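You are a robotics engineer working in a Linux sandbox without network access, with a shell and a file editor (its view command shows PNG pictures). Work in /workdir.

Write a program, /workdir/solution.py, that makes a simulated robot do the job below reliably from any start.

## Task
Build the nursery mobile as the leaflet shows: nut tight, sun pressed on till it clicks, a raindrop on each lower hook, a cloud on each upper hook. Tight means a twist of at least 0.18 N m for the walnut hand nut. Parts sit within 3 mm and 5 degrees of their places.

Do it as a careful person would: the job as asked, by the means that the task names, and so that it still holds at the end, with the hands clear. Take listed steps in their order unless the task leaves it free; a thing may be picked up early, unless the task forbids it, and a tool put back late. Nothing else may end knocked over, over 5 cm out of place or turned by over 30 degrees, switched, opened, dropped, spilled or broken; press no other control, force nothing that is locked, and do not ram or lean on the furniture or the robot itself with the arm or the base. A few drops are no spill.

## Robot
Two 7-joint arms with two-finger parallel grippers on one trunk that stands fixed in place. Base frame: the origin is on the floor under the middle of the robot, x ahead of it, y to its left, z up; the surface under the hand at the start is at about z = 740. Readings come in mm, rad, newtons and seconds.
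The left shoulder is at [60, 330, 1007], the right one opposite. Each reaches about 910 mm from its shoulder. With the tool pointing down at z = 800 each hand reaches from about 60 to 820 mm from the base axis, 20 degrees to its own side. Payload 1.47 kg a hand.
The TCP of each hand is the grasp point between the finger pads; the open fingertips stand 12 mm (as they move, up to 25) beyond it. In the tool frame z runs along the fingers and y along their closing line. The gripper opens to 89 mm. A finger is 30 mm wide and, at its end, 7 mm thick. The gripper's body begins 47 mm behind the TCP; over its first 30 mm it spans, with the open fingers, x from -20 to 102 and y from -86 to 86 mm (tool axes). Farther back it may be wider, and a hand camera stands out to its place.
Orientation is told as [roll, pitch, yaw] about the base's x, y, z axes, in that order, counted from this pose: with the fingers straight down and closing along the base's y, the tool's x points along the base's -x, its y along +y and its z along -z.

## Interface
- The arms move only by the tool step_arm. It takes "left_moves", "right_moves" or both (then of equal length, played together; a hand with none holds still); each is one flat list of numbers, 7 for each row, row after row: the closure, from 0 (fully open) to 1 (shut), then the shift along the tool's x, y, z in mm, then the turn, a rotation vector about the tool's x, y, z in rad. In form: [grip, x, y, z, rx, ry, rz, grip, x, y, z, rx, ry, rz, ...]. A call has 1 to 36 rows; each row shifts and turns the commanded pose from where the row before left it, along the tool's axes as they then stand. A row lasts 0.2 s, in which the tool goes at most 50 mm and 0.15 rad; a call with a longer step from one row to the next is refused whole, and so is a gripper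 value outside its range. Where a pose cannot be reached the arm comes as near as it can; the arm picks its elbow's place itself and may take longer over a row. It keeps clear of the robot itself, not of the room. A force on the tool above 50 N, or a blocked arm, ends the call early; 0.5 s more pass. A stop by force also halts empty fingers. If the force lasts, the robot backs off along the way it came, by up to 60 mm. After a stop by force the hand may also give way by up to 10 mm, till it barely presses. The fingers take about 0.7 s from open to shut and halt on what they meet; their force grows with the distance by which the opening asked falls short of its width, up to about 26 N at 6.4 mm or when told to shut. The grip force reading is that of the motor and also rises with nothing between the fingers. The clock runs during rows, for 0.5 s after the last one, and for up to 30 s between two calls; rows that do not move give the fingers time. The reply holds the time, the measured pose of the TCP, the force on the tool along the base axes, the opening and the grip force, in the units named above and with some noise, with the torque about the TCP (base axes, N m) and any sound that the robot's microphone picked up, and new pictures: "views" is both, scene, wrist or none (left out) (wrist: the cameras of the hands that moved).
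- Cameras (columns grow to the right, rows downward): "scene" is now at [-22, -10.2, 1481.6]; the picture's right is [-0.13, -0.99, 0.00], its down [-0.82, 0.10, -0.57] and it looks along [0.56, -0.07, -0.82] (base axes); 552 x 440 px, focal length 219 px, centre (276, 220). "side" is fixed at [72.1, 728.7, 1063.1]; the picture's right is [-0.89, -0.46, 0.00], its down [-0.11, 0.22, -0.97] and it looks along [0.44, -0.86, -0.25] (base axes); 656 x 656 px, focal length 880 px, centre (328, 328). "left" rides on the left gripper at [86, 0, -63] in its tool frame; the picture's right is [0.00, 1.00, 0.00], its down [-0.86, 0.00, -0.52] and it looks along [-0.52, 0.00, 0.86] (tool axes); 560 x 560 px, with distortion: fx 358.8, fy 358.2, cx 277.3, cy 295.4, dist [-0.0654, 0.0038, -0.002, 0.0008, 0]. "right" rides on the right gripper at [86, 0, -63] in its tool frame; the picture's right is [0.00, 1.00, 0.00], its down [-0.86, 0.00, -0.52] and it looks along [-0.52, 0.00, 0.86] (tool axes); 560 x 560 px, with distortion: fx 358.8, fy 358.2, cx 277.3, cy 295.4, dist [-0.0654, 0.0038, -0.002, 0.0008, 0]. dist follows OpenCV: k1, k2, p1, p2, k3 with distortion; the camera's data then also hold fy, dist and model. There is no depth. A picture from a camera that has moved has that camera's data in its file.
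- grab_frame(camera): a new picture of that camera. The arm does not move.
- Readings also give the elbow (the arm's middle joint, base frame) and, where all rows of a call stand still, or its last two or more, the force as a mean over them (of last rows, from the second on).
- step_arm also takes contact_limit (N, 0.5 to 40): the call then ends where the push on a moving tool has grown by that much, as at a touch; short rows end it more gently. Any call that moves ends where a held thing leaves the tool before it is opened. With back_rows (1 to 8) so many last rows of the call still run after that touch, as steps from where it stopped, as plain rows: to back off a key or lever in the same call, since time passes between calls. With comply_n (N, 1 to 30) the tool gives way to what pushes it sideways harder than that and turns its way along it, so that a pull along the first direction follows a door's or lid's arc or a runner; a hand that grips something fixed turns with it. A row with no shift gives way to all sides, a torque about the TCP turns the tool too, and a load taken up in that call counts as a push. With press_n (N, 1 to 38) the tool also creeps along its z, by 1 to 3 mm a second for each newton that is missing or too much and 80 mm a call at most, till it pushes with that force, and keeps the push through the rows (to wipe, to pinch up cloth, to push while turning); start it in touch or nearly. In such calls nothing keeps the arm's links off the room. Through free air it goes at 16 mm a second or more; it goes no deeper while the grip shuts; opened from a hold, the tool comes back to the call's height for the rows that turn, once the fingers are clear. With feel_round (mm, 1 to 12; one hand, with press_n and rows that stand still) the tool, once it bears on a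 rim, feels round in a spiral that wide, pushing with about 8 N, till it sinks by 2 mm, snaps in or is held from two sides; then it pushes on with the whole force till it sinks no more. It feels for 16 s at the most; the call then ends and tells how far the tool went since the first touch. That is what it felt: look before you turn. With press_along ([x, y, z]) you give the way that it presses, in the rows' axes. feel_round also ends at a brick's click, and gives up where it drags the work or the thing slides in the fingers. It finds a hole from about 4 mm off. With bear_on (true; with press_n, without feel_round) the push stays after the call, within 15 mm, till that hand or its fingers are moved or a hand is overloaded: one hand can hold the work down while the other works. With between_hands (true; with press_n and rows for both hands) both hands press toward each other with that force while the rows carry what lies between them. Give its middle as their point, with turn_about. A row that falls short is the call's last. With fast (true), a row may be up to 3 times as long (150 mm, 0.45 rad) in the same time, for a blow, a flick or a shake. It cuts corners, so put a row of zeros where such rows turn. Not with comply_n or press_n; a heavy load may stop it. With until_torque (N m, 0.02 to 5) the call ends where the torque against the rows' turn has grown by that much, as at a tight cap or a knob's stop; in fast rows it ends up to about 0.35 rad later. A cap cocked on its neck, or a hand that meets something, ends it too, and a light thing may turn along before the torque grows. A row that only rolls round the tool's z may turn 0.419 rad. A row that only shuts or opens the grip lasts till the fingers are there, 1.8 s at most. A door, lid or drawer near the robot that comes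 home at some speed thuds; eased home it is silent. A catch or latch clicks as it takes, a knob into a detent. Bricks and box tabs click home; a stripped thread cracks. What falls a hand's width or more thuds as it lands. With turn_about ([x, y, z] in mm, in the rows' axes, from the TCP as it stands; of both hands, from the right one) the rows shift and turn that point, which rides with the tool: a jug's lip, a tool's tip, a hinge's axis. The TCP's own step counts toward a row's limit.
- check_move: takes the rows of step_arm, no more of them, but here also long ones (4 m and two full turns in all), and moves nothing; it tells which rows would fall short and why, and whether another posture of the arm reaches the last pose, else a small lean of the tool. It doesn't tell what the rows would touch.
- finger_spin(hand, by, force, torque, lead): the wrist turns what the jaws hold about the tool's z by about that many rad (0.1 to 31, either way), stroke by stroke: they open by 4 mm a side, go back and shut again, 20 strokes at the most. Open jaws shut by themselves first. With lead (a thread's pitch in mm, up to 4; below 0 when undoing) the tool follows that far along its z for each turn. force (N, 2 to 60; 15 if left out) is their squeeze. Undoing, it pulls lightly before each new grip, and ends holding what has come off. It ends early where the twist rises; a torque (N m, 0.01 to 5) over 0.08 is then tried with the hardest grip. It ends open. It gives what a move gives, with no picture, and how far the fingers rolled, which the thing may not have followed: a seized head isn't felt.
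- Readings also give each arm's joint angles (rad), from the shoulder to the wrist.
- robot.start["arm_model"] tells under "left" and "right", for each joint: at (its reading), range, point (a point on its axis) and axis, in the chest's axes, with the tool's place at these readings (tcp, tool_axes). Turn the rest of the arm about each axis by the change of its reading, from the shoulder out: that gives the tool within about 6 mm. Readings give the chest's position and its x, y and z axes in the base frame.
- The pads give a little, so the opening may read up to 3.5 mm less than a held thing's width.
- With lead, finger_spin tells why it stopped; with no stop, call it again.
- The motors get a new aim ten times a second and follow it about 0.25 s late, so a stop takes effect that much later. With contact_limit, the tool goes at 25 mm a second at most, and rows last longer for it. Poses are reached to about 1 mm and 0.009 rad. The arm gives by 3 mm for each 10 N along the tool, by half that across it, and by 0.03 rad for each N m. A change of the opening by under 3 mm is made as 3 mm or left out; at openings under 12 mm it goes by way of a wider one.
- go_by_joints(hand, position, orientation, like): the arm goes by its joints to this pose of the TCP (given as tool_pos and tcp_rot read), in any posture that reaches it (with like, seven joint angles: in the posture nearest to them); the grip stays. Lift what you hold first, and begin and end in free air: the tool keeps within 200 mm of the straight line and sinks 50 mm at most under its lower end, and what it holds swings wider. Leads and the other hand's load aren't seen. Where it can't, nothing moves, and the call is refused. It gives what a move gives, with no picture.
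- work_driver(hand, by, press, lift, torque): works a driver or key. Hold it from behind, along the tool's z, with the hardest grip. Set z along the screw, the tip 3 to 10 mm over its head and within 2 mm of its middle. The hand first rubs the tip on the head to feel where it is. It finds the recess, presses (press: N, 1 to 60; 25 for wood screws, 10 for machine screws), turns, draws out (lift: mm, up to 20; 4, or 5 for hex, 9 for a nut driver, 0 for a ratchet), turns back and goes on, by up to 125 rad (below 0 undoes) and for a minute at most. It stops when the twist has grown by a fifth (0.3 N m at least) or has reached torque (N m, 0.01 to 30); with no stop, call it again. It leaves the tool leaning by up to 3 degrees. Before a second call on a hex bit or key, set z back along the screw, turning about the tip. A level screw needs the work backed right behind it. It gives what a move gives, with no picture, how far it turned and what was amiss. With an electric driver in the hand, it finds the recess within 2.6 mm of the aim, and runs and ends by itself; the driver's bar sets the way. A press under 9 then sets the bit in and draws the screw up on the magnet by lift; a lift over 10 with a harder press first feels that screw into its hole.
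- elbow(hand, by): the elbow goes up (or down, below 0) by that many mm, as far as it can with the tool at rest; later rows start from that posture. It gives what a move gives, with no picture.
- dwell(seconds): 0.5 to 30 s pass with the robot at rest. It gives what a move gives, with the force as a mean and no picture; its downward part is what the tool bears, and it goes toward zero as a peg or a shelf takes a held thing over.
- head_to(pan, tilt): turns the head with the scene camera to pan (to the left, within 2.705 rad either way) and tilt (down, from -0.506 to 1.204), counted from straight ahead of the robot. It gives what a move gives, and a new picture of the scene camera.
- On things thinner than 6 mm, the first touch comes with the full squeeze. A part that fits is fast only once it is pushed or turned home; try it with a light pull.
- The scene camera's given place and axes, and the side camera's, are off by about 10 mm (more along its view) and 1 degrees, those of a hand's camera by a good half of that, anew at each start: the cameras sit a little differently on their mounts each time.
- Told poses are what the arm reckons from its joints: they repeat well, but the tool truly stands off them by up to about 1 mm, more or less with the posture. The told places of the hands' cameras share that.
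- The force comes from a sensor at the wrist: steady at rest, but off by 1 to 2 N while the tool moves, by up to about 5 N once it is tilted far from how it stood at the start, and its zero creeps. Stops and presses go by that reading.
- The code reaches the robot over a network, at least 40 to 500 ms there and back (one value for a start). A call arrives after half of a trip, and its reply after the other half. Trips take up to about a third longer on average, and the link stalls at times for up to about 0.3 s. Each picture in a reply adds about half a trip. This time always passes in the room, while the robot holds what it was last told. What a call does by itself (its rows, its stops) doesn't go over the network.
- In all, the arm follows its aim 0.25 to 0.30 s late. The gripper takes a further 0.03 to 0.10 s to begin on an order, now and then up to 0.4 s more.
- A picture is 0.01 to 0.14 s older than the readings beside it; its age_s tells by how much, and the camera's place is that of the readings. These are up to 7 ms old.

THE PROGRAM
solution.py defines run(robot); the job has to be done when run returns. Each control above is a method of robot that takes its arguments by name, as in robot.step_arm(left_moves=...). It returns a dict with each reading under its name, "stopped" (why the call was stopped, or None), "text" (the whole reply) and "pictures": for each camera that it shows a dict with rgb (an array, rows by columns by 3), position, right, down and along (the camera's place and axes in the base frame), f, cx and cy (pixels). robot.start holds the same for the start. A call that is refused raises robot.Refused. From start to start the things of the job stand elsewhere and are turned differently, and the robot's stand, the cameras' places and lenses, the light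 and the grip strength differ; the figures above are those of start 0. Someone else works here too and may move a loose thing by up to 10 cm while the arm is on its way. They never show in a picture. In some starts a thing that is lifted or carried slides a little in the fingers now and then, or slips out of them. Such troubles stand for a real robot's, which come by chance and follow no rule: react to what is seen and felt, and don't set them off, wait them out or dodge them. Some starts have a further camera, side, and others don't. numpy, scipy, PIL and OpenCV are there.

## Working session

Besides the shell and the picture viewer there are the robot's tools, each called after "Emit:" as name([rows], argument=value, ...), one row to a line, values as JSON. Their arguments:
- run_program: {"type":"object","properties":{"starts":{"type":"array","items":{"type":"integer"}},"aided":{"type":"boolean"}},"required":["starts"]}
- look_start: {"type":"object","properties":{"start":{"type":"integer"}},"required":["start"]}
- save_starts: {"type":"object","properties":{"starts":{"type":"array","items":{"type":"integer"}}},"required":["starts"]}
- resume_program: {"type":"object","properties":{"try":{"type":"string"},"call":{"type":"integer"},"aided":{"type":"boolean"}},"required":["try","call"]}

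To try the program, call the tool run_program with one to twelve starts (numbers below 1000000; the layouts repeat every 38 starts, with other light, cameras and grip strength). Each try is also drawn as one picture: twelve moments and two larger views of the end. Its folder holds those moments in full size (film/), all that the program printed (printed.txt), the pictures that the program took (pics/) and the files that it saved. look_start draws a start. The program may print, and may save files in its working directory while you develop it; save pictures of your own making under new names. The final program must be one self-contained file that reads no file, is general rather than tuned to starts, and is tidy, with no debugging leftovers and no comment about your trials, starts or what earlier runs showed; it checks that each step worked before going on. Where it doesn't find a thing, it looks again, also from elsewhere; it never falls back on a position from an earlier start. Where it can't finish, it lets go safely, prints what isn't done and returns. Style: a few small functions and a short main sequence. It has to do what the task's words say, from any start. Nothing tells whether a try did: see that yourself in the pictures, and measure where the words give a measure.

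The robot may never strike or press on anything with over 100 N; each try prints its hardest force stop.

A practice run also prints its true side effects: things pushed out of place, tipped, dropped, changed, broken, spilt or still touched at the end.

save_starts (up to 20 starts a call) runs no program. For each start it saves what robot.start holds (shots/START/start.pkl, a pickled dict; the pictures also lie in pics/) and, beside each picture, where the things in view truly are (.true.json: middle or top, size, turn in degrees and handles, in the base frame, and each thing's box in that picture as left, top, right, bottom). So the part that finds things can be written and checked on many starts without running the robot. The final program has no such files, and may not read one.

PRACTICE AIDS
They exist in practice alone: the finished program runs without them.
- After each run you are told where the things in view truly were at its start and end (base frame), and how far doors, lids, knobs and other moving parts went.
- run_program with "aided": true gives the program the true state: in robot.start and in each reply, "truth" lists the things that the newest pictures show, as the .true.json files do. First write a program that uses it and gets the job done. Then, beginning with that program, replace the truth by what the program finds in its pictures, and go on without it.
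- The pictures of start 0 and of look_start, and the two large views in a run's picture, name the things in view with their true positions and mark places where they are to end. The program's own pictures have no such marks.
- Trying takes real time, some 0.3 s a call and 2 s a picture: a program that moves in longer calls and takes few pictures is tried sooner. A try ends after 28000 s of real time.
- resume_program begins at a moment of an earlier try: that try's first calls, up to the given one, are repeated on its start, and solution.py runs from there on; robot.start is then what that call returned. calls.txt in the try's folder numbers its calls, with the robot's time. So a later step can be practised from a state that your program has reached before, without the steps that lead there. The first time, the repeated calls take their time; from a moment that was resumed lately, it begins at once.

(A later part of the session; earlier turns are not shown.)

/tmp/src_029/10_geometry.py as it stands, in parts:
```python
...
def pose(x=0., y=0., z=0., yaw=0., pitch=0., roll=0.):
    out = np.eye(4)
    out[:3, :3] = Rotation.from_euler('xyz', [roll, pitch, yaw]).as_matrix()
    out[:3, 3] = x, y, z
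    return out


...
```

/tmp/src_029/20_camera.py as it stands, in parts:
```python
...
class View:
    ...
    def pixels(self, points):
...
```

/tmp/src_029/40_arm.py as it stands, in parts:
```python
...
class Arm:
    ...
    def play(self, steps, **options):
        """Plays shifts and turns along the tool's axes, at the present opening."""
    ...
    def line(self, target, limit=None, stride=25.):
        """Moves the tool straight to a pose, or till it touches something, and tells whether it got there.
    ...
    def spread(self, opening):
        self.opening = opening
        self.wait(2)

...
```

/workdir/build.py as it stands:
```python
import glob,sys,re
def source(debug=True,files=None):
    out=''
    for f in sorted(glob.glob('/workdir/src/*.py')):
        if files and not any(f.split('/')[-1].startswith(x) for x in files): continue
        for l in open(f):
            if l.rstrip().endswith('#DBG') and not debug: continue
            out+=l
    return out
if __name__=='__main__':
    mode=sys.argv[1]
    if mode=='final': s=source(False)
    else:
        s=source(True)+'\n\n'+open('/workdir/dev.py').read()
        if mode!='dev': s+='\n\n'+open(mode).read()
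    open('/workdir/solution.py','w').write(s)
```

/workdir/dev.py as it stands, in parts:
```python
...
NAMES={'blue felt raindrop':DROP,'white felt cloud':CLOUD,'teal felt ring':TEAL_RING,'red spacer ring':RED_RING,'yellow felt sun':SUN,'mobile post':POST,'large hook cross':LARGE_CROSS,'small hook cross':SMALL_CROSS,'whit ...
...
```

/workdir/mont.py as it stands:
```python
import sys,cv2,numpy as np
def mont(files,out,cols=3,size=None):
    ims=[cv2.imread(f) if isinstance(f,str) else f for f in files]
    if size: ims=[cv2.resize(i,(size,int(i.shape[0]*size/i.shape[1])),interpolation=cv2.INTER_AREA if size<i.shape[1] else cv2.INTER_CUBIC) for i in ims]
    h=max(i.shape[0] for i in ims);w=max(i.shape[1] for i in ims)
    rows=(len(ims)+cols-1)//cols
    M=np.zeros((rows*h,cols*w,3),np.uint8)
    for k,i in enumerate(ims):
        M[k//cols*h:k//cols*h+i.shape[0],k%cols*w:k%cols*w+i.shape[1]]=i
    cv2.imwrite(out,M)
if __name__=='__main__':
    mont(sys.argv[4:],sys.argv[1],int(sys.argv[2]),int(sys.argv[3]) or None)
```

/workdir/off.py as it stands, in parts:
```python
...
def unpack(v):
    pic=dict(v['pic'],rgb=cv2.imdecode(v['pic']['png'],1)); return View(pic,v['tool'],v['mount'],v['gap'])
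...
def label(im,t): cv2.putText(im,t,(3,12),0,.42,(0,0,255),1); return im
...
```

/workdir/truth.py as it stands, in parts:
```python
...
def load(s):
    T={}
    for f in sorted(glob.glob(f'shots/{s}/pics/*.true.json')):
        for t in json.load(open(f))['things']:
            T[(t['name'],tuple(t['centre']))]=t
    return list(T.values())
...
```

Emit:
run_program(starts=[3,5,6,7,8,9,10,11,13,14,15,16], aided=true)

```text
start 3: the program ran to its end; ended at 370 s after 216 calls; force stops 0; side effects: none; picture: runs/031_start3/film.png
truly, at the start (base frame, mm): mobile post middle [578.0, 199.0, 852.0], turned -91.0 degrees; teal felt ring middle [566.0, 340.0, 752.0], turned -91.0 degrees; large hook cross middle [385.0, 284.0, 756.0], turned -91.0 degrees; white spacer sleeve middle [526.0, 267.0, 769.0], turned -57.0 degrees; small hook cross middle [530.0, -110.0, 756.0], turned -91.0 degrees; red spacer ring middle [420.0, -99.0, 752.0], turned -21.0 degrees; blue felt raindrop middle [493.0, -13.0, 779.0], turned -108.0 degrees; white felt cloud middle [352.0, 96.0, 774.0], turned -52.0 degrees; blue felt raindrop middle [416.0, -244.0, 772.0], turned 123.0 degrees; white felt cloud middle [354.0, -154.0, 774.0], turned -91.0 degrees; blue felt raindrop middle [473.0, -226.0, 772.0], turned 72.0 degrees; white felt cloud middle [397.0, -24.0, 774.0], turned 12.0 degrees; blue felt raindrop middle [288.0, -244.0, 772.0], turned -129.0 degrees; white felt cloud middle [353.0, -88.0, 774.0], turned 138.0 degrees; walnut hand nut middle [289.0, -80.0, 754.0], turned 169.0 degrees; yellow felt sun middle [564.0, 63.0, 762.0], turned 97.0 degrees
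truly, at the end (base frame, mm): mobile post middle [644.0, 198.0, 841.0], turned -91.0 degrees; teal felt ring middle [566.0, 339.0, 752.0], turned -91.0 degrees; large hook cross middle [382.0, 271.0, 756.0], turned -91.0 degrees; white spacer sleeve middle [527.0, 268.0, 769.0], turned -56.0 degrees; small hook cross middle [530.0, -107.0, 756.0], turned -92.0 degrees; red spacer ring middle [420.0, -100.0, 752.0], turned -34.0 degrees; blue felt raindrop middle [493.0, -13.0, 779.0], turned -108.0 degrees; white felt cloud middle [352.0, 96.0, 774.0], turned -52.0 degrees; blue felt raindrop middle [416.0, -244.0, 772.0], turned 123.0 degrees; white felt cloud middle [354.0, -154.0, 774.0], turned -91.0 degrees; blue felt raindrop middle [473.0, -226.0, 772.0], turned 72.0 degrees; white felt cloud middle [397.0, -24.0, 774.0], turned 12.0 degrees; blue felt raindrop middle [288.0, -244.0, 772.0], turned -129.0 degrees; white felt cloud middle [353.0, -88.0, 774.0], turned 138.0 degrees; walnut hand nut middle [288.0, -81.0, 754.0], turned 176.0 degrees; yellow felt sun middle [564.0, 66.0, 762.0], turned 90.0 degrees

start 5: the program ran to its end; ended at 357 s after 215 calls; force stops 0; side effects: none; picture: runs/031_start5/film.png
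truly, at the start (base frame, mm): mobile post middle [528.0, 149.0, 852.0], turned -91.0 degrees; teal felt ring middle [516.0, 290.0, 752.0], turned -91.0 degrees; large hook cross middle [335.0, 234.0, 756.0], turned -91.0 degrees; white spacer sleeve middle [597.0, 278.0, 769.0], turned -29.0 degrees; small hook cross middle [480.0, -160.0, 756.0], turned -91.0 degrees; red spacer ring middle [229.0, 54.0, 752.0], turned 92.0 degrees; blue felt raindrop middle [298.0, 69.0, 779.0], turned -112.0 degrees; white felt cloud middle [378.0, -146.0, 774.0], turned 27.0 degrees; blue felt raindrop middle [300.0, 8.0, 779.0], turned -46.0 degrees; white felt cloud middle [248.0, -84.0, 774.0], turned -15.0 degrees; blue felt raindrop middle [290.0, -273.0, 772.0], turned 109.0 degrees; white felt cloud middle [257.0, -205.0, 774.0], turned 111.0 degrees; blue felt raindrop middle [415.0, -253.0, 779.0], turned 8.0 degrees; white felt cloud middle [337.0, -216.0, 774.0], turned 153.0 degrees; walnut hand nut middle [310.0, -47.0, 754.0], turned -134.0 degrees; yellow felt sun middle [537.0, -71.0, 762.0], turned -91.0 degrees
truly, at the end (base frame, mm): mobile post middle [495.0, 97.0, 759.0], turned 10.0 degrees; teal felt ring middle [516.0, 290.0, 752.0], turned -91.0 degrees; large hook cross middle [354.0, 175.0, 756.0], turned -92.0 degrees; white spacer sleeve middle [595.0, 278.0, 769.0], turned -46.0 degrees; small hook cross middle [479.0, -162.0, 756.0], turned -91.0 degrees; red spacer ring middle [229.0, 54.0, 752.0], turned 80.0 degrees; blue felt raindrop middle [298.0, 69.0, 779.0], turned -112.0 degrees; white felt cloud middle [378.0, -146.0, 774.0], turned 27.0 degrees; blue felt raindrop middle [300.0, 8.0, 779.0], turned -46.0 degrees; white felt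 cloud middle [248.0, -84.0, 774.0], turned -15.0 degrees; blue felt raindrop middle [290.0, -273.0, 772.0], turned 109.0 degrees; white felt cloud middle [257.0, -205.0, 774.0], turned 111.0 degrees; blue felt raindrop middle [415.0, -253.0, 779.0], turned 8.0 degrees; white felt cloud middle [337.0, -216.0, 774.0], turned 153.0 degrees; walnut hand nut middle [314.0, -44.0, 754.0], turned -115.0 degrees; yellow felt sun middle [550.0, -76.0, 764.0], turned -94.0 degrees

start 6: the program ran to its end; ended at 369 s after 221 calls; force stops 0; side effects: none; picture: runs/031_start6/film.png
truly, at the start (base frame, mm): mobile post middle [528.0, 149.0, 852.0], turned -91.0 degrees; teal felt ring middle [516.0, 290.0, 752.0], turned -91.0 degrees; large hook cross middle [335.0, 234.0, 756.0], turned -91.0 degrees; white spacer sleeve middle [514.0, 215.0, 769.0], turned -91.0 degrees; small hook cross middle [480.0, -160.0, 756.0], turned -91.0 degrees; red spacer ring middle [308.0, 54.0, 752.0], turned -114.0 degrees; blue felt raindrop middle [233.0, -116.0, 779.0], turned -9.0 degrees; white felt cloud middle [359.0, -202.0, 774.0], turned -117.0 degrees; blue felt raindrop middle [304.0, -9.0, 779.0], turned 88.0 degrees; white felt cloud middle [307.0, -85.0, 774.0], turned -56.0 degrees; blue felt raindrop middle [373.0, -57.0, 779.0], turned 152.0 degrees; white felt cloud middle [243.0, 84.0, 774.0], turned -155.0 degrees; blue felt raindrop middle [450.0, -250.0, 779.0], turned 18.0 degrees; white felt cloud middle [295.0, -294.0, 767.0], turned -176.0 degrees; walnut hand nut middle [245.0, 36.0, 754.0], turned -91.0 degrees; yellow felt sun middle [537.0, -71.0, 762.0], turned -91.0 degrees
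truly, at the end (base frame, mm): mobile post middle [603.0, 168.0, 848.0], turned -75.0 degrees; teal felt ring middle [516.0, 289.0, 752.0], turned -92.0 degrees; large hook cross middle [334.0, 234.0, 756.0], turned -92.0 degrees; white spacer sleeve middle [514.0, 215.0, 769.0], turned -96.0 degrees; small hook cross middle [479.0, -160.0, 756.0], turned -94.0 degrees; red spacer ring middle [316.0, 54.0, 752.0], turned -118.0 degrees; blue felt raindrop middle [233.0, -116.0, 779.0], turned -9.0 degrees; white felt cloud middle [359.0, -202.0, 774.0], turned -117.0 degrees; blue felt raindrop middle [304.0, -9.0, 779.0], turned 88.0 degrees; white felt cloud middle [307.0, -85.0, 774.0], turned -56.0 degrees; blue felt raindrop middle [373.0, -57.0, 779.0], turned 152.0 degrees; white felt cloud middle [243.0, 84.0, 774.0], turned -155.0 degrees; blue felt raindrop middle [450.0, -250.0, 779.0], turned 18.0 degrees; white felt cloud middle [295.0, -294.0, 767.0], turned -176.0 degrees; walnut hand nut middle [245.0, 37.0, 754.0], turned -85.0 degrees; yellow felt sun middle [528.0, -61.0, 762.0], turned -73.0 degrees

start 7: the program ran to its end; ended at 379 s after 217 calls; force stops 0; side effects: none; picture: runs/031_start7/film.png
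truly, at the start (base frame, mm): mobile post middle [528.0, 49.0, 852.0], turned -91.0 degrees; teal felt ring middle [516.0, 189.0, 752.0], turned -91.0 degrees; large hook cross middle [335.0, 134.0, 756.0], turned -91.0 degrees; white spacer sleeve middle [514.0, 114.0, 769.0], turned -91.0 degrees; small hook cross middle [480.0, -260.0, 756.0], turned -91.0 degrees; red spacer ring middle [235.0, 2.0, 752.0], turned -169.0 degrees; blue felt raindrop middle [291.0, -119.0, 779.0], turned 47.0 degrees; white felt cloud middle [425.0, -385.0, 767.0], turned 130.0 degrees; blue felt raindrop middle [243.0, -112.0, 779.0], turned 80.0 degrees; white felt cloud middle [255.0, -388.0, 767.0], turned -7.0 degrees; blue felt raindrop middle [301.0, -27.0, 779.0], turned -8.0 degrees; white felt cloud middle [365.0, -182.0, 774.0], turned 30.0 degrees; blue felt raindrop middle [296.0, -271.0, 779.0], turned -122.0 degrees; white felt cloud middle [328.0, -350.0, 774.0], turned -13.0 degrees; walnut hand nut middle [285.0, -203.0, 754.0], turned -39.0 degrees; yellow felt sun middle [513.0, -160.0, 762.0], turned -6.0 degrees
truly, at the end (base frame, mm): mobile post middle [528.0, 49.0, 852.0], turned -91.0 degrees; teal felt ring middle [515.0, 190.0, 752.0], turned -92.0 degrees; large hook cross middle [334.0, 135.0, 756.0], turned -92.0 degrees; white spacer sleeve middle [510.0, 113.0, 769.0], turned -94.0 degrees; small hook cross middle [482.0, -261.0, 756.0], turned -92.0 degrees; red spacer ring middle [238.0, 1.0, 752.0], turned 165.0 degrees; blue felt raindrop middle [291.0, -119.0, 779.0], turned 47.0 degrees; white felt cloud middle [425.0, -385.0, 767.0], turned 130.0 degrees; blue felt raindrop middle [243.0, -112.0, 779.0], turned 80.0 degrees; white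 felt cloud middle [255.0, -388.0, 767.0], turned -7.0 degrees; blue felt raindrop middle [301.0, -27.0, 779.0], turned -9.0 degrees; white felt cloud middle [365.0, -182.0, 774.0], turned 30.0 degrees; blue felt raindrop middle [296.0, -271.0, 779.0], turned -122.0 degrees; white felt cloud middle [328.0, -350.0, 774.0], turned -13.0 degrees; walnut hand nut middle [284.0, -204.0, 754.0], turned -32.0 degrees; yellow felt sun middle [512.0, -160.0, 762.0], turned -4.0 degrees

start 8: the program ran to its end; ended at 376 s after 215 calls; force stops 0; side effects: none; picture: runs/031_start8/film.png
truly, at the start (base frame, mm): mobile post middle [628.0, 99.0, 852.0], turned -91.0 degrees; teal felt ring middle [616.0, 240.0, 752.0], turned -91.0 degrees; large hook cross middle [435.0, 184.0, 756.0], turned -91.0 degrees; white spacer sleeve middle [707.0, 227.0, 769.0], turned -176.0 degrees; small hook cross middle [580.0, -210.0, 756.0], turned -91.0 degrees; red spacer ring middle [402.0, -31.0, 752.0], turned -170.0 degrees; blue felt raindrop middle [393.0, -255.0, 779.0], turned 85.0 degrees; white felt cloud middle [468.0, -105.0, 774.0], turned 17.0 degrees; blue felt raindrop middle [400.0, -342.0, 772.0], turned 89.0 degrees; white felt cloud middle [486.0, -264.0, 774.0], turned -63.0 degrees; blue felt raindrop middle [374.0, -180.0, 779.0], turned 147.0 degrees; white felt cloud middle [468.0, -167.0, 774.0], turned -91.0 degrees; blue felt raindrop middle [338.0, -353.0, 748.0], turned 172.0 degrees; white felt cloud middle [471.0, -342.0, 767.0], turned 132.0 degrees; walnut hand nut middle [361.0, -113.0, 754.0], turned 111.0 degrees; yellow felt sun middle [624.0, -101.0, 762.0], turned 50.0 degrees
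truly, at the end (base frame, mm): mobile post middle [628.0, 100.0, 852.0], turned -91.0 degrees; teal felt ring middle [616.0, 240.0, 752.0], turned -91.0 degrees; large hook cross middle [434.0, 184.0, 756.0], turned -91.0 degrees; white spacer sleeve middle [677.0, 230.0, 757.0], turned -97.0 degrees; small hook cross middle [581.0, -210.0, 756.0], turned -88.0 degrees; red spacer ring middle [417.0, -27.0, 752.0], turned -146.0 degrees; blue felt raindrop middle [393.0, -255.0, 779.0], turned 85.0 degrees; white felt cloud middle [468.0, -105.0, 774.0], turned 17.0 degrees; blue felt raindrop middle [400.0, -342.0, 772.0], turned 89.0 degrees; white felt cloud middle [486.0, -264.0, 774.0], turned -63.0 degrees; blue felt raindrop middle [374.0, -180.0, 779.0], turned 147.0 degrees; white felt cloud middle [468.0, -167.0, 774.0], turned -91.0 degrees; blue felt raindrop middle [338.0, -353.0, 748.0], turned 172.0 degrees; white felt cloud middle [471.0, -342.0, 767.0], turned 132.0 degrees; walnut hand nut middle [361.0, -112.0, 754.0], turned 121.0 degrees; yellow felt sun middle [591.0, -125.0, 764.0], turned 158.0 degrees

start 9: the program ran to its end; ended at 354 s after 212 calls; force stops 0; side effects: none; picture: runs/031_start9/film.png
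truly, at the start (base frame, mm): mobile post middle [528.0, 149.0, 852.0], turned -91.0 degrees; teal felt ring middle [516.0, 290.0, 752.0], turned -91.0 degrees; large hook cross middle [335.0, 234.0, 756.0], turned -91.0 degrees; white spacer sleeve middle [421.0, -58.0, 769.0], turned -137.0 degrees; small hook cross middle [480.0, -160.0, 756.0], turned -91.0 degrees; red spacer ring middle [298.0, 85.0, 752.0], turned 138.0 degrees; blue felt raindrop middle [301.0, -71.0, 779.0], turned -6.0 degrees; white felt cloud middle [367.0, -217.0, 774.0], turned -105.0 degrees; blue felt raindrop middle [265.0, -144.0, 779.0], turned -128.0 degrees; white felt cloud middle [332.0, -294.0, 767.0], turned 177.0 degrees; blue felt raindrop middle [289.0, -199.0, 779.0], turned -123.0 degrees; white felt cloud middle [367.0, -155.0, 774.0], turned 179.0 degrees; blue felt raindrop middle [249.0, -289.0, 772.0], turned -114.0 degrees; white felt cloud middle [425.0, -253.0, 774.0], turned 167.0 degrees; walnut hand nut middle [299.0, -18.0, 754.0], turned 103.0 degrees; yellow felt sun middle [537.0, -71.0, 762.0], turned -91.0 degrees
truly, at the end (base frame, mm): mobile post middle [504.0, 40.0, 759.0], turned -158.0 degrees; teal felt ring middle [516.0, 290.0, 752.0], turned -91.0 degrees; large hook cross middle [338.0, 227.0, 756.0], turned -91.0 degrees; white spacer sleeve middle [394.0, -83.0, 757.0], turned -45.0 degrees; small hook cross middle [478.0, -162.0, 756.0], turned -91.0 degrees; red spacer ring middle [296.0, 87.0, 752.0], turned 141.0 degrees; blue felt raindrop middle [301.0, -71.0, 779.0], turned -6.0 degrees; white felt cloud middle [367.0, -217.0, 774.0], turned -105.0 degrees; blue felt raindrop middle [265.0, -144.0, 779.0], turned -128.0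 degrees; white felt cloud middle [332.0, -294.0, 767.0], turned 177.0 degrees; blue felt raindrop middle [289.0, -199.0, 779.0], turned -123.0 degrees; white felt cloud middle [367.0, -155.0, 774.0], turned 179.0 degrees; blue felt raindrop middle [249.0, -289.0, 772.0], turned -114.0 degrees; white felt cloud middle [425.0, -253.0, 774.0], turned 167.0 degrees; walnut hand nut middle [299.0, -17.0, 754.0], turned 87.0 degrees; yellow felt sun middle [531.0, -95.0, 768.0], turned 42.0 degrees

start 10: the program ran to its end; ended at 360 s after 223 calls; force stops 0; side effects: none; picture: runs/031_start10/film.png
truly, at the start (base frame, mm): mobile post middle [578.0, 199.0, 852.0], turned -91.0 degrees; teal felt ring middle [566.0, 340.0, 752.0], turned -91.0 degrees; large hook cross middle [385.0, 284.0, 756.0], turned -91.0 degrees; white spacer sleeve middle [529.0, 272.0, 769.0], turned 64.0 degrees; small hook cross middle [530.0, -110.0, 756.0], turned -91.0 degrees; red spacer ring middle [281.0, -145.0, 752.0], turned -82.0 degrees; blue felt raindrop middle [284.0, -256.0, 748.0], turned -172.0 degrees; white felt cloud middle [347.0, 1.0, 774.0], turned -53.0 degrees; blue felt raindrop middle [280.0, -14.0, 779.0], turned -172.0 degrees; white felt cloud middle [455.0, -241.0, 767.0], turned 147.0 degrees; blue felt raindrop middle [438.0, -40.0, 779.0], turned 9.0 degrees; white felt cloud middle [525.0, -205.0, 774.0], turned -5.0 degrees; blue felt raindrop middle [325.0, -88.0, 779.0], turned -23.0 degrees; white felt cloud middle [370.0, -242.0, 767.0], turned 40.0 degrees; walnut hand nut middle [345.0, 103.0, 754.0], turned -135.0 degrees; yellow felt sun middle [587.0, -21.0, 762.0], turned -91.0 degrees
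truly, at the end (base frame, mm): mobile post middle [578.0, 199.0, 852.0], turned -92.0 degrees; teal felt ring middle [562.0, 338.0, 752.0], turned -89.0 degrees; large hook cross middle [384.0, 284.0, 756.0], turned -92.0 degrees; white spacer sleeve middle [539.0, 292.0, 757.0], turned -33.0 degrees; small hook cross middle [530.0, -111.0, 756.0], turned -89.0 degrees; red spacer ring middle [281.0, -144.0, 752.0], turned -68.0 degrees; blue felt raindrop middle [284.0, -256.0, 748.0], turned -172.0 degrees; white felt cloud middle [347.0, 1.0, 774.0], turned -53.0 degrees; blue felt raindrop middle [280.0, -14.0, 779.0], turned -172.0 degrees; white felt cloud middle [455.0, -241.0, 767.0], turned 147.0 degrees; blue felt raindrop middle [438.0, -40.0, 779.0], turned 9.0 degrees; white felt cloud middle [525.0, -205.0, 774.0], turned -5.0 degrees; blue felt raindrop middle [325.0, -88.0, 779.0], turned -23.0 degrees; white felt cloud middle [370.0, -242.0, 767.0], turned 40.0 degrees; walnut hand nut middle [345.0, 104.0, 754.0], turned -136.0 degrees; yellow felt sun middle [573.0, -26.0, 764.0], turned -87.0 degrees

start 11: the program ran to its end; ended at 368 s after 218 calls; force stops 0; side effects: mb post does not stay where it was left; picture: runs/031_start11/film.png
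truly, at the start (base frame, mm): mobile post middle [578.0, 199.0, 852.0], turned -91.0 degrees; teal felt ring middle [566.0, 339.0, 752.0], turned -91.0 degrees; large hook cross middle [385.0, 284.0, 756.0], turned -91.0 degrees; white spacer sleeve middle [624.0, 325.0, 769.0], turned 134.0 degrees; small hook cross middle [530.0, -110.0, 756.0], turned -91.0 degrees; red spacer ring middle [364.0, 152.0, 752.0], turned 178.0 degrees; blue felt raindrop middle [294.0, -132.0, 779.0], turned -76.0 degrees; white felt cloud middle [352.0, -33.0, 774.0], turned 64.0 degrees; blue felt raindrop middle [281.0, -73.0, 779.0], turned -146.0 degrees; white felt cloud middle [414.0, -238.0, 767.0], turned -40.0 degrees; blue felt raindrop middle [364.0, 26.0, 779.0], turned -139.0 degrees; white felt cloud middle [385.0, -141.0, 774.0], turned -121.0 degrees; blue felt raindrop middle [321.0, -222.0, 772.0], turned -85.0 degrees; white felt cloud middle [507.0, -228.0, 771.0], turned -57.0 degrees; walnut hand nut middle [287.0, 67.0, 754.0], turned -119.0 degrees; yellow felt sun middle [587.0, -21.0, 762.0], turned -91.0 degrees
truly, at the end (base frame, mm): mobile post middle [579.0, 203.0, 853.0], turned -91.0 degrees; teal felt ring middle [556.0, 333.0, 752.0], turned -90.0 degrees; large hook cross middle [384.0, 285.0, 756.0], turned -92.0 degrees; white spacer sleeve middle [615.0, 377.0, 757.0], turned 82.0 degrees; small hook cross middle [530.0, -110.0, 756.0], turned -92.0 degrees; red spacer ring middle [364.0, 153.0, 752.0], turned -165.0 degrees; blue felt raindrop middle [294.0, -132.0, 779.0], turned -76.0 degrees; white felt cloud middle [352.0, -33.0, 774.0], turned 64.0 degrees; blue felt raindrop middle [281.0, -73.0, 779.0], turned -146.0 degrees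; white felt cloud middle [414.0, -238.0, 767.0], turned -40.0 degrees; blue felt raindrop middle [364.0, 26.0, 779.0], turned -139.0 degrees; white felt cloud middle [385.0, -141.0, 774.0], turned -121.0 degrees; blue felt raindrop middle [321.0, -222.0, 772.0], turned -85.0 degrees; white felt cloud middle [506.0, -228.0, 770.0], turned -55.0 degrees; walnut hand nut middle [295.0, 67.0, 754.0], turned -130.0 degrees; yellow felt sun middle [587.0, -20.0, 762.0], turned -94.0 degrees

start 13: the program ran to its end; ended at 379 s after 208 calls; force stops 0; side effects: none; picture: runs/031_start13/film.png
truly, at the start (base frame, mm): mobile post middle [578.0, 199.0, 852.0], turned -91.0 degrees; teal felt ring middle [566.0, 339.0, 752.0], turned -91.0 degrees; large hook cross middle [385.0, 284.0, 756.0], turned -91.0 degrees; white spacer sleeve middle [548.0, 271.0, 769.0], turned -17.0 degrees; small hook cross middle [530.0, -110.0, 756.0], turned -91.0 degrees; red spacer ring middle [344.0, 54.0, 752.0], turned 159.0 degrees; blue felt raindrop middle [382.0, 0.0, 779.0], turned -4.0 degrees; white felt cloud middle [424.0, -183.0, 774.0], turned -86.0 degrees; blue felt raindrop middle [437.0, -87.0, 779.0], turned 56.0 degrees; white felt cloud middle [324.0, -248.0, 748.0], turned -25.0 degrees; blue felt raindrop middle [370.0, -145.0, 779.0], turned 23.0 degrees; white felt cloud middle [465.0, -238.0, 767.0], turned -7.0 degrees; blue felt raindrop middle [284.0, -109.0, 779.0], turned 65.0 degrees; white felt cloud middle [560.0, -203.0, 774.0], turned 164.0 degrees; walnut hand nut middle [447.0, -18.0, 754.0], turned -32.0 degrees; yellow felt sun middle [587.0, -21.0, 762.0], turned -91.0 degrees
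truly, at the end (base frame, mm): mobile post middle [641.0, 194.0, 844.0], turned -95.0 degrees; teal felt ring middle [561.0, 333.0, 752.0], turned -91.0 degrees; large hook cross middle [385.0, 283.0, 756.0], turned -91.0 degrees; white spacer sleeve middle [547.0, 269.0, 769.0], turned -1.0 degrees; small hook cross middle [531.0, -110.0, 756.0], turned -92.0 degrees; red spacer ring middle [348.0, 54.0, 752.0], turned 132.0 degrees; blue felt raindrop middle [382.0, 0.0, 779.0], turned -4.0 degrees; white felt cloud middle [424.0, -183.0, 774.0], turned -86.0 degrees; blue felt raindrop middle [437.0, -87.0, 779.0], turned 56.0 degrees; white felt cloud middle [324.0, -248.0, 748.0], turned -25.0 degrees; blue felt raindrop middle [370.0, -145.0, 779.0], turned 23.0 degrees; white felt cloud middle [465.0, -238.0, 767.0], turned -7.0 degrees; blue felt raindrop middle [284.0, -109.0, 779.0], turned 65.0 degrees; white felt cloud middle [560.0, -203.0, 774.0], turned 164.0 degrees; walnut hand nut middle [448.0, -13.0, 754.0], turned -16.0 degrees; yellow felt sun middle [509.0, -17.0, 762.0], turned -91.0 degrees

start 14: the program ran to its end; ended at 430 s after 258 calls; force stops 0; side effects: none; picture: runs/031_start14/film.png
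truly, at the start (base frame, mm): mobile post middle [578.0, 199.0, 852.0], turned -91.0 degrees; teal felt ring middle [566.0, 340.0, 752.0], turned -91.0 degrees; large hook cross middle [385.0, 284.0, 756.0], turned -91.0 degrees; white spacer sleeve middle [564.0, 265.0, 769.0], turned -91.0 degrees; small hook cross middle [530.0, -110.0, 756.0], turned -91.0 degrees; red spacer ring middle [296.0, 151.0, 752.0], turned -91.0 degrees; blue felt raindrop middle [455.0, -198.0, 779.0], turned -90.0 degrees; white felt cloud middle [416.0, -109.0, 774.0], turned -67.0 degrees; blue felt raindrop middle [343.0, 135.0, 779.0], turned 65.0 degrees; white felt cloud middle [410.0, -245.0, 767.0], turned -18.0 degrees; blue felt raindrop middle [289.0, -157.0, 779.0], turned -75.0 degrees; white felt cloud middle [288.0, -50.0, 774.0], turned -27.0 degrees; blue felt raindrop middle [342.0, -135.0, 779.0], turned 117.0 degrees; white felt cloud middle [523.0, -251.0, 748.0], turned -18.0 degrees; walnut hand nut middle [323.0, 57.0, 754.0], turned 105.0 degrees; yellow felt sun middle [587.0, -21.0, 762.0], turned -91.0 degrees
truly, at the end (base frame, mm): mobile post middle [566.0, 188.0, 872.0], turned -100.0 degrees; teal felt ring middle [564.0, 339.0, 752.0], turned -92.0 degrees; large hook cross middle [394.0, 258.0, 756.0], turned -92.0 degrees; white spacer sleeve middle [563.0, 264.0, 769.0], turned -95.0 degrees; small hook cross middle [529.0, -111.0, 756.0], turned -92.0 degrees; red spacer ring middle [295.0, 153.0, 752.0], turned -93.0 degrees; blue felt raindrop middle [455.0, -198.0, 779.0], turned -90.0 degrees; white felt cloud middle [416.0, -109.0, 774.0], turned -67.0 degrees; blue felt raindrop middle [343.0, 135.0, 779.0], turned 65.0 degrees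; white felt cloud middle [410.0, -245.0, 767.0], turned -18.0 degrees; blue felt raindrop middle [289.0, -157.0, 779.0], turned -75.0 degrees; white felt cloud middle [288.0, -50.0, 774.0], turned -27.0 degrees; blue felt raindrop middle [342.0, -135.0, 779.0], turned 117.0 degrees; white felt cloud middle [523.0, -251.0, 748.0], turned -18.0 degrees; walnut hand nut middle [323.0, 58.0, 754.0], turned 106.0 degrees; yellow felt sun middle [600.0, -14.0, 764.0], turned -68.0 degrees

start 15: the program ran to its end; ended at 365 s after 213 calls; force stops 0; side effects: none; picture: runs/031_start15/film.png
truly, at the start (base frame, mm): mobile post middle [528.0, 99.0, 852.0], turned -91.0 degrees; teal felt ring middle [516.0, 240.0, 752.0], turned -91.0 degrees; large hook cross middle [335.0, 184.0, 756.0], turned -91.0 degrees; white spacer sleeve middle [587.0, 238.0, 769.0], turned -173.0 degrees; small hook cross middle [480.0, -210.0, 756.0], turned -91.0 degrees; red spacer ring middle [278.0, 15.0, 752.0], turned 14.0 degrees; blue felt raindrop middle [370.0, -245.0, 779.0], turned -65.0 degrees; white felt cloud middle [451.0, -296.0, 774.0], turned 19.0 degrees; blue felt raindrop middle [309.0, -59.0, 779.0], turned 71.0 degrees; white felt cloud middle [253.0, -171.0, 774.0], turned -166.0 degrees; blue felt raindrop middle [329.0, -104.0, 779.0], turned 170.0 degrees; white felt cloud middle [309.0, -244.0, 774.0], turned -51.0 degrees; blue felt raindrop middle [232.0, 21.0, 779.0], turned -174.0 degrees; white felt cloud middle [305.0, -325.0, 767.0], turned -131.0 degrees; walnut hand nut middle [250.0, -43.0, 754.0], turned 125.0 degrees; yellow felt sun middle [514.0, -65.0, 762.0], turned -9.0 degrees
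truly, at the end (base frame, mm): mobile post middle [528.0, 99.0, 852.0], turned -90.0 degrees; teal felt ring middle [516.0, 240.0, 752.0], turned -91.0 degrees; large hook cross middle [337.0, 180.0, 756.0], turned -91.0 degrees; white spacer sleeve middle [586.0, 238.0, 769.0], turned -167.0 degrees; small hook cross middle [479.0, -200.0, 756.0], turned -93.0 degrees; red spacer ring middle [277.0, 17.0, 752.0], turned 2.0 degrees; blue felt raindrop middle [370.0, -245.0, 779.0], turned -65.0 degrees; white felt cloud middle [451.0, -296.0, 774.0], turned 19.0 degrees; blue felt raindrop middle [309.0, -59.0, 779.0], turned 71.0 degrees; white felt cloud middle [253.0, -171.0, 774.0], turned -166.0 degrees; blue felt raindrop middle [329.0, -104.0, 779.0], turned 170.0 degrees; white felt cloud middle [309.0, -244.0, 774.0], turned -51.0 degrees; blue felt raindrop middle [232.0, 21.0, 779.0], turned -174.0 degrees; white felt cloud middle [305.0, -325.0, 767.0], turned -131.0 degrees; walnut hand nut middle [249.0, -42.0, 754.0], turned 110.0 degrees; yellow felt sun middle [456.0, -102.0, 762.0], turned -16.0 degrees

start 16: the program ran to its end; ended at 359 s after 214 calls; force stops 0; side effects: none; picture: runs/031_start16/film.png
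truly, at the start (base frame, mm): mobile post middle [578.0, 199.0, 852.0], turned -91.0 degrees; teal felt ring middle [566.0, 339.0, 752.0], turned -91.0 degrees; large hook cross middle [385.0, 284.0, 756.0], turned -91.0 degrees; white spacer sleeve middle [543.0, 260.0, 769.0], turned 132.0 degrees; small hook cross middle [530.0, -110.0, 756.0], turned -91.0 degrees; red spacer ring middle [453.0, -19.0, 752.0], turned -141.0 degrees; blue felt raindrop middle [326.0, 124.0, 779.0], turned -96.0 degrees; white felt cloud middle [409.0, -197.0, 774.0], turned 78.0 degrees; blue felt raindrop middle [292.0, -47.0, 779.0], turned -91.0 degrees; white felt cloud middle [360.0, 34.0, 774.0], turned -117.0 degrees; blue felt raindrop middle [513.0, -259.0, 751.0], turned 7.0 degrees; white felt cloud middle [331.0, -139.0, 774.0], turned 105.0 degrees; blue felt raindrop middle [333.0, -33.0, 779.0], turned -170.0 degrees; white felt cloud middle [294.0, -242.0, 767.0], turned -127.0 degrees; walnut hand nut middle [417.0, -69.0, 754.0], turned 94.0 degrees; yellow felt sun middle [587.0, -21.0, 762.0], turned -91.0 degrees
truly, at the end (base frame, mm): mobile post middle [644.0, 220.0, 841.0], turned -76.0 degrees; teal felt ring middle [566.0, 339.0, 752.0], turned -91.0 degrees; large hook cross middle [385.0, 282.0, 756.0], turned -92.0 degrees; white spacer sleeve middle [542.0, 260.0, 769.0], turned 124.0 degrees; small hook cross middle [529.0, -110.0, 756.0], turned -93.0 degrees; red spacer ring middle [453.0, -18.0, 752.0], turned -151.0 degrees; blue felt raindrop middle [326.0, 124.0, 779.0], turned -96.0 degrees; white felt cloud middle [409.0, -197.0, 774.0], turned 78.0 degrees; blue felt raindrop middle [292.0, -47.0, 779.0], turned -91.0 degrees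; white felt cloud middle [360.0, 34.0, 774.0], turned -117.0 degrees; blue felt raindrop middle [513.0, -259.0, 751.0], turned 7.0 degrees; white felt cloud middle [331.0, -139.0, 774.0], turned 105.0 degrees; blue felt raindrop middle [333.0, -33.0, 779.0], turned -170.0 degrees; white felt cloud middle [294.0, -242.0, 767.0], turned -127.0 degrees; walnut hand nut middle [417.0, -69.0, 754.0], turned 118.0 degrees; yellow felt sun middle [580.0, -4.0, 762.0], turned -77.0 degrees
```

```bash
cd /workdir; grep -h "DROP" runs/031*/notes.txt | sed 's/.*DROP //; s/\[//g; s/\]//g' | awk '{k=$1; n=NF; printf "%s h%d:t%s,m%s\n",k,$(n-8)-747,$(n-2),$n}' | sort | awk '{if($1!=k){printf "\n%s",$1;k=$1} printf " %s",$2}'; echo; grep -H "TROUBLE" runs/031*/notes.txt | cut -c1-120;  grep -H "left the tool" runs/031*/notes.txt | grep -c .
```

```text
large h140:t0,m13 h140:t0,m3 h140:t0,m61 h209:t0,m5 h210:t0,m29 h210:t0,m7 h44:t0,m1 h44:t0,m2 h79:t0,m1 h79:t0,m1 h79:t0,m1 h79:t0,m1
nut h140:t0,m0 h140:t0,m4 h140:t0,m8 h211:t0,m5 h44:t0,m1 h45:t0,m1 h45:t0,m1 h79:t0,m1 h79:t0,m2 h79:t0,m2 h80:t0,m1 h80:t0,m2
post h140:t44,m68 h140:t47,m70 h141:t0,m1 h141:t0,m16 h142:t47,m64 h212:t90,m112 h212:t90,m61 h45:t0,m2 h47:t0,m1 h82:t0,m1 h82:t4,m5 h82:t44,m78
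red h140:t0,m8 h209:t0,m17 h209:t0,m4 h210:t0,m4 h45:t0,m1 h79:t0,m0 h79:t0,m0 h79:t0,m1 h79:t0,m2 h80:t0,m2 h80:t0,m2 h80:t0,m2
sleeve h140:t0,m4 h209:t0,m1 h209:t0,m1 h209:t0,m3 h209:t90,m52 h210:t0,m0 h210:t77,m28 h210:t90,m38 h211:t90,m30 h44:t0,m1 h45:t0,m1 h80:t0,m3
small h138:t0,m0 h208:t0,m1 h209:t0,m10 h44:t0,m2 h44:t0,m3 h45:t0,m2 h78:t0,m1 h79:t0,m1 h79:t0,m1 h79:t0,m3 h79:t0,m4 h80:t0,m2
sun h139:t0,m13 h139:t0,m17 h140:t40,m15 h209:t86,m56 h44:t0,m2 h78:t0,m1 h79:t0,m0 h79:t0,m2 h79:t0,m69 h80:t40,m14 h80:t40,m16
teal h139:t0,m9 h140:t0,m13 h140:t0,m2 h140:t0,m5 h210:t0,m2 h44:t0,m2 h80:t0,m1
runs/031_start13/notes.txt:75 139s TROUBLE the sun is not where it was
runs/031_start15/notes.txt:174 302s TROUBLE the left hand was held up
runs/031_start16/notes.txt:175 296s TROUBLE the left hand was held up
runs/031_start5/notes.txt:176 292s TROUBLE the left hand was held up
runs/031_start8/notes.txt:175 309s TROUBLE the left hand was held up
runs/031_start9/notes.txt:173 293s TROUBLE the left hand was held up
2
```

```bash
cd /workdir; cat > x/heldup.py <<'E'
def run(robot):
    S=pickle.load(open('/workdir/runs/029_start39/state_05.pkl','rb'))
    class W:
        Refused=robot.Refused
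        start={**S['start'],**robot.start}
        def __getattr__(s,n): return getattr(robot,n)
    arm=Arm(W(),'left'); arm.opening=78
    top=arm.tool
    arm.line(top@pose(z=45))
    out=[]
    for i in range(11):
        arm.play(np.array([[0,0,3,0,0,0]])); out.append('%.0f:%s/%.1f'%(arm.tool[2,3],arm.force,arm.gap))
    print(' '.join(out))
    for op,lift in ((78,0),(78,60),(66,0),(89,0),(46,60)):
        arm.line(pose(z=lift)@top); arm.spread(op); out=[]
        for lim in (3,3,2,2,1.5,1.5,1):
            arm.line(pose(z=lift)@top@pose(z=45))
            ok=arm.line(pose(z=lift)@top@pose(z=80),lim)
            out.append('%s:%.0f'%(lim,arm.tool[2,3]-lift))
        print(op,lift,' '.join(out))
E
python build.py x/heldup.py
```

```text
(no output)
```

Emit:
resume_program(try="029_start39", call=98)

```text
start 39: the program ran to its end; ended at 295 s after 92 calls; force stops 0; side effects: none; picture: runs/032_start39/film.png
truly, at the start (base frame, mm): mobile post middle [528.0, 149.0, 852.0], turned -91.0 degrees; teal felt ring middle [516.0, 290.0, 752.0], turned -91.0 degrees; large hook cross middle [335.0, 234.0, 756.0], turned -91.0 degrees; white spacer sleeve middle [484.0, 214.0, 769.0], turned -1.0 degrees; small hook cross middle [480.0, -160.0, 756.0], turned -91.0 degrees; red spacer ring middle [298.0, 86.0, 752.0], turned -116.0 degrees; blue felt raindrop middle [371.0, -294.0, 772.0], turned -53.0 degrees; white felt cloud middle [449.0, -279.0, 771.0], turned -108.0 degrees; blue felt raindrop middle [289.0, -283.0, 772.0], turned 56.0 degrees; white felt cloud middle [368.0, -142.0, 774.0], turned -63.0 degrees; blue felt raindrop middle [261.0, -166.0, 779.0], turned -174.0 degrees; white felt cloud middle [294.0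, -25.0, 774.0], turned -121.0 degrees; blue felt raindrop middle [222.0, -289.0, 772.0], turned -75.0 degrees; white felt cloud middle [369.0, -75.0, 774.0], turned 176.0 degrees; walnut hand nut middle [231.0, -67.0, 754.0], turned 43.0 degrees; yellow felt sun middle [537.0, -71.0, 762.0], turned -91.0 degrees
truly, at the end (base frame, mm): mobile post middle [410.0, 42.0, 854.0], turned -91.0 degrees; teal felt ring middle [516.0, 290.0, 752.0], turned -91.0 degrees; large hook cross middle [335.0, 234.0, 756.0], turned -91.0 degrees; white spacer sleeve middle [484.0, 214.0, 769.0], turned -1.0 degrees; small hook cross middle [480.0, -160.0, 756.0], turned -91.0 degrees; red spacer ring middle [298.0, 86.0, 752.0], turned -116.0 degrees; blue felt raindrop middle [371.0, -294.0, 772.0], turned -53.0 degrees; white felt cloud middle [449.0, -279.0, 771.0], turned -108.0 degrees; blue felt raindrop middle [289.0, -283.0, 772.0], turned 56.0 degrees; white felt cloud middle [368.0, -142.0, 774.0], turned -63.0 degrees; blue felt raindrop middle [261.0, -166.0, 779.0], turned -174.0 degrees; white felt cloud middle [294.0, -25.0, 774.0], turned -121.0 degrees; blue felt raindrop middle [222.0, -289.0, 772.0], turned -75.0 degrees; white felt cloud middle [369.0, -75.0, 774.0], turned 176.0 degrees; walnut hand nut middle [231.0, -67.0, 754.0], turned 43.0 degrees; yellow felt sun middle [537.0, -71.0, 762.0], turned -91.0 degrees
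802:[-0.1  0.1 -1. ]/78.3 799:[ 0.2  0.1 -0.4]/78.3 796:[-0.2 -0.1 -0.4]/78.3 792:[ 0.4 -0.2 -0.2]/78.3 791:[-0.1  0.4 -0.2]/78.3 788:[-0.8 -0.1  1.2]/78.3 784:[-0.2 -0.6 -0.3]/77.9 782:[ 0.4 -0.3  0.3]/77.9 778:[ 0.3  0.3 -0.3]/77.9 775:[ 0.1  0.  -0.6]/78.3 772:[-0.2  0.1 -0.3]/78.3
78 0 3:771 3:771 2:770 2:770 1.5:770 1.5:770 1:771
78 60 3:770 3:770 2:770 2:770 1.5:771 1.5:771 1:770
66 0 3:771 3:770 2:770 2:771 1.5:770 1.5:771 1:770
89 0 3:784 3:784 2:784 2:784 1.5:785 1.5:785 1:784
46 60 3:770 3:770 2:770 2:770 1.5:770 1.5:770 1:770
```

```bash
cd /workdir; export OMP_NUM_THREADS=1; python - <<'E'
from off import *
ims=[]
for f in sorted(glob.glob('runs/031*/rec_*dropped.pkl')):
    r=pickle.load(open(f,'rb'))
    t=[t for t in r['truth'] if NAMES.get(t['name']) and NAMES[t['name']].name==r['kind']][0]
    if t['tilt']>3 or t['centre'][2]>860:
        v=unpack(r['views'][0]); c=v.pixels(np.array(t['centre'],float)); h=150 if r['kind']=='post' else 60
        c=np.clip(c,h,559-h).astype(int)
        ims.append(label(cv2.resize(v.picture['rgb'][c[1]-h:c[1]+h,c[0]-h:c[0]+h,::-1].copy(),(400,400),interpolation=cv2.INTER_CUBIC),f.split('/')[1][4:]+' %s t%d'%(r['kind'],t['tilt'])))
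while len(ims)%4: ims.append(ims[0]*0)
cv2.imwrite('v/a.png',np.vstack([np.hstack(ims[i:i+4]) for i in range(0,len(ims),4)]))
print(t)
E
```

```text
{'name': 'mobile post', 'centre': [504.0, 40.0, 759.0], 'size': [24.0, 24.0, 207.0], 'yaw': -158.0, 'tilt': 90, 'foot_top_z': [747.0, 771.0]}
```

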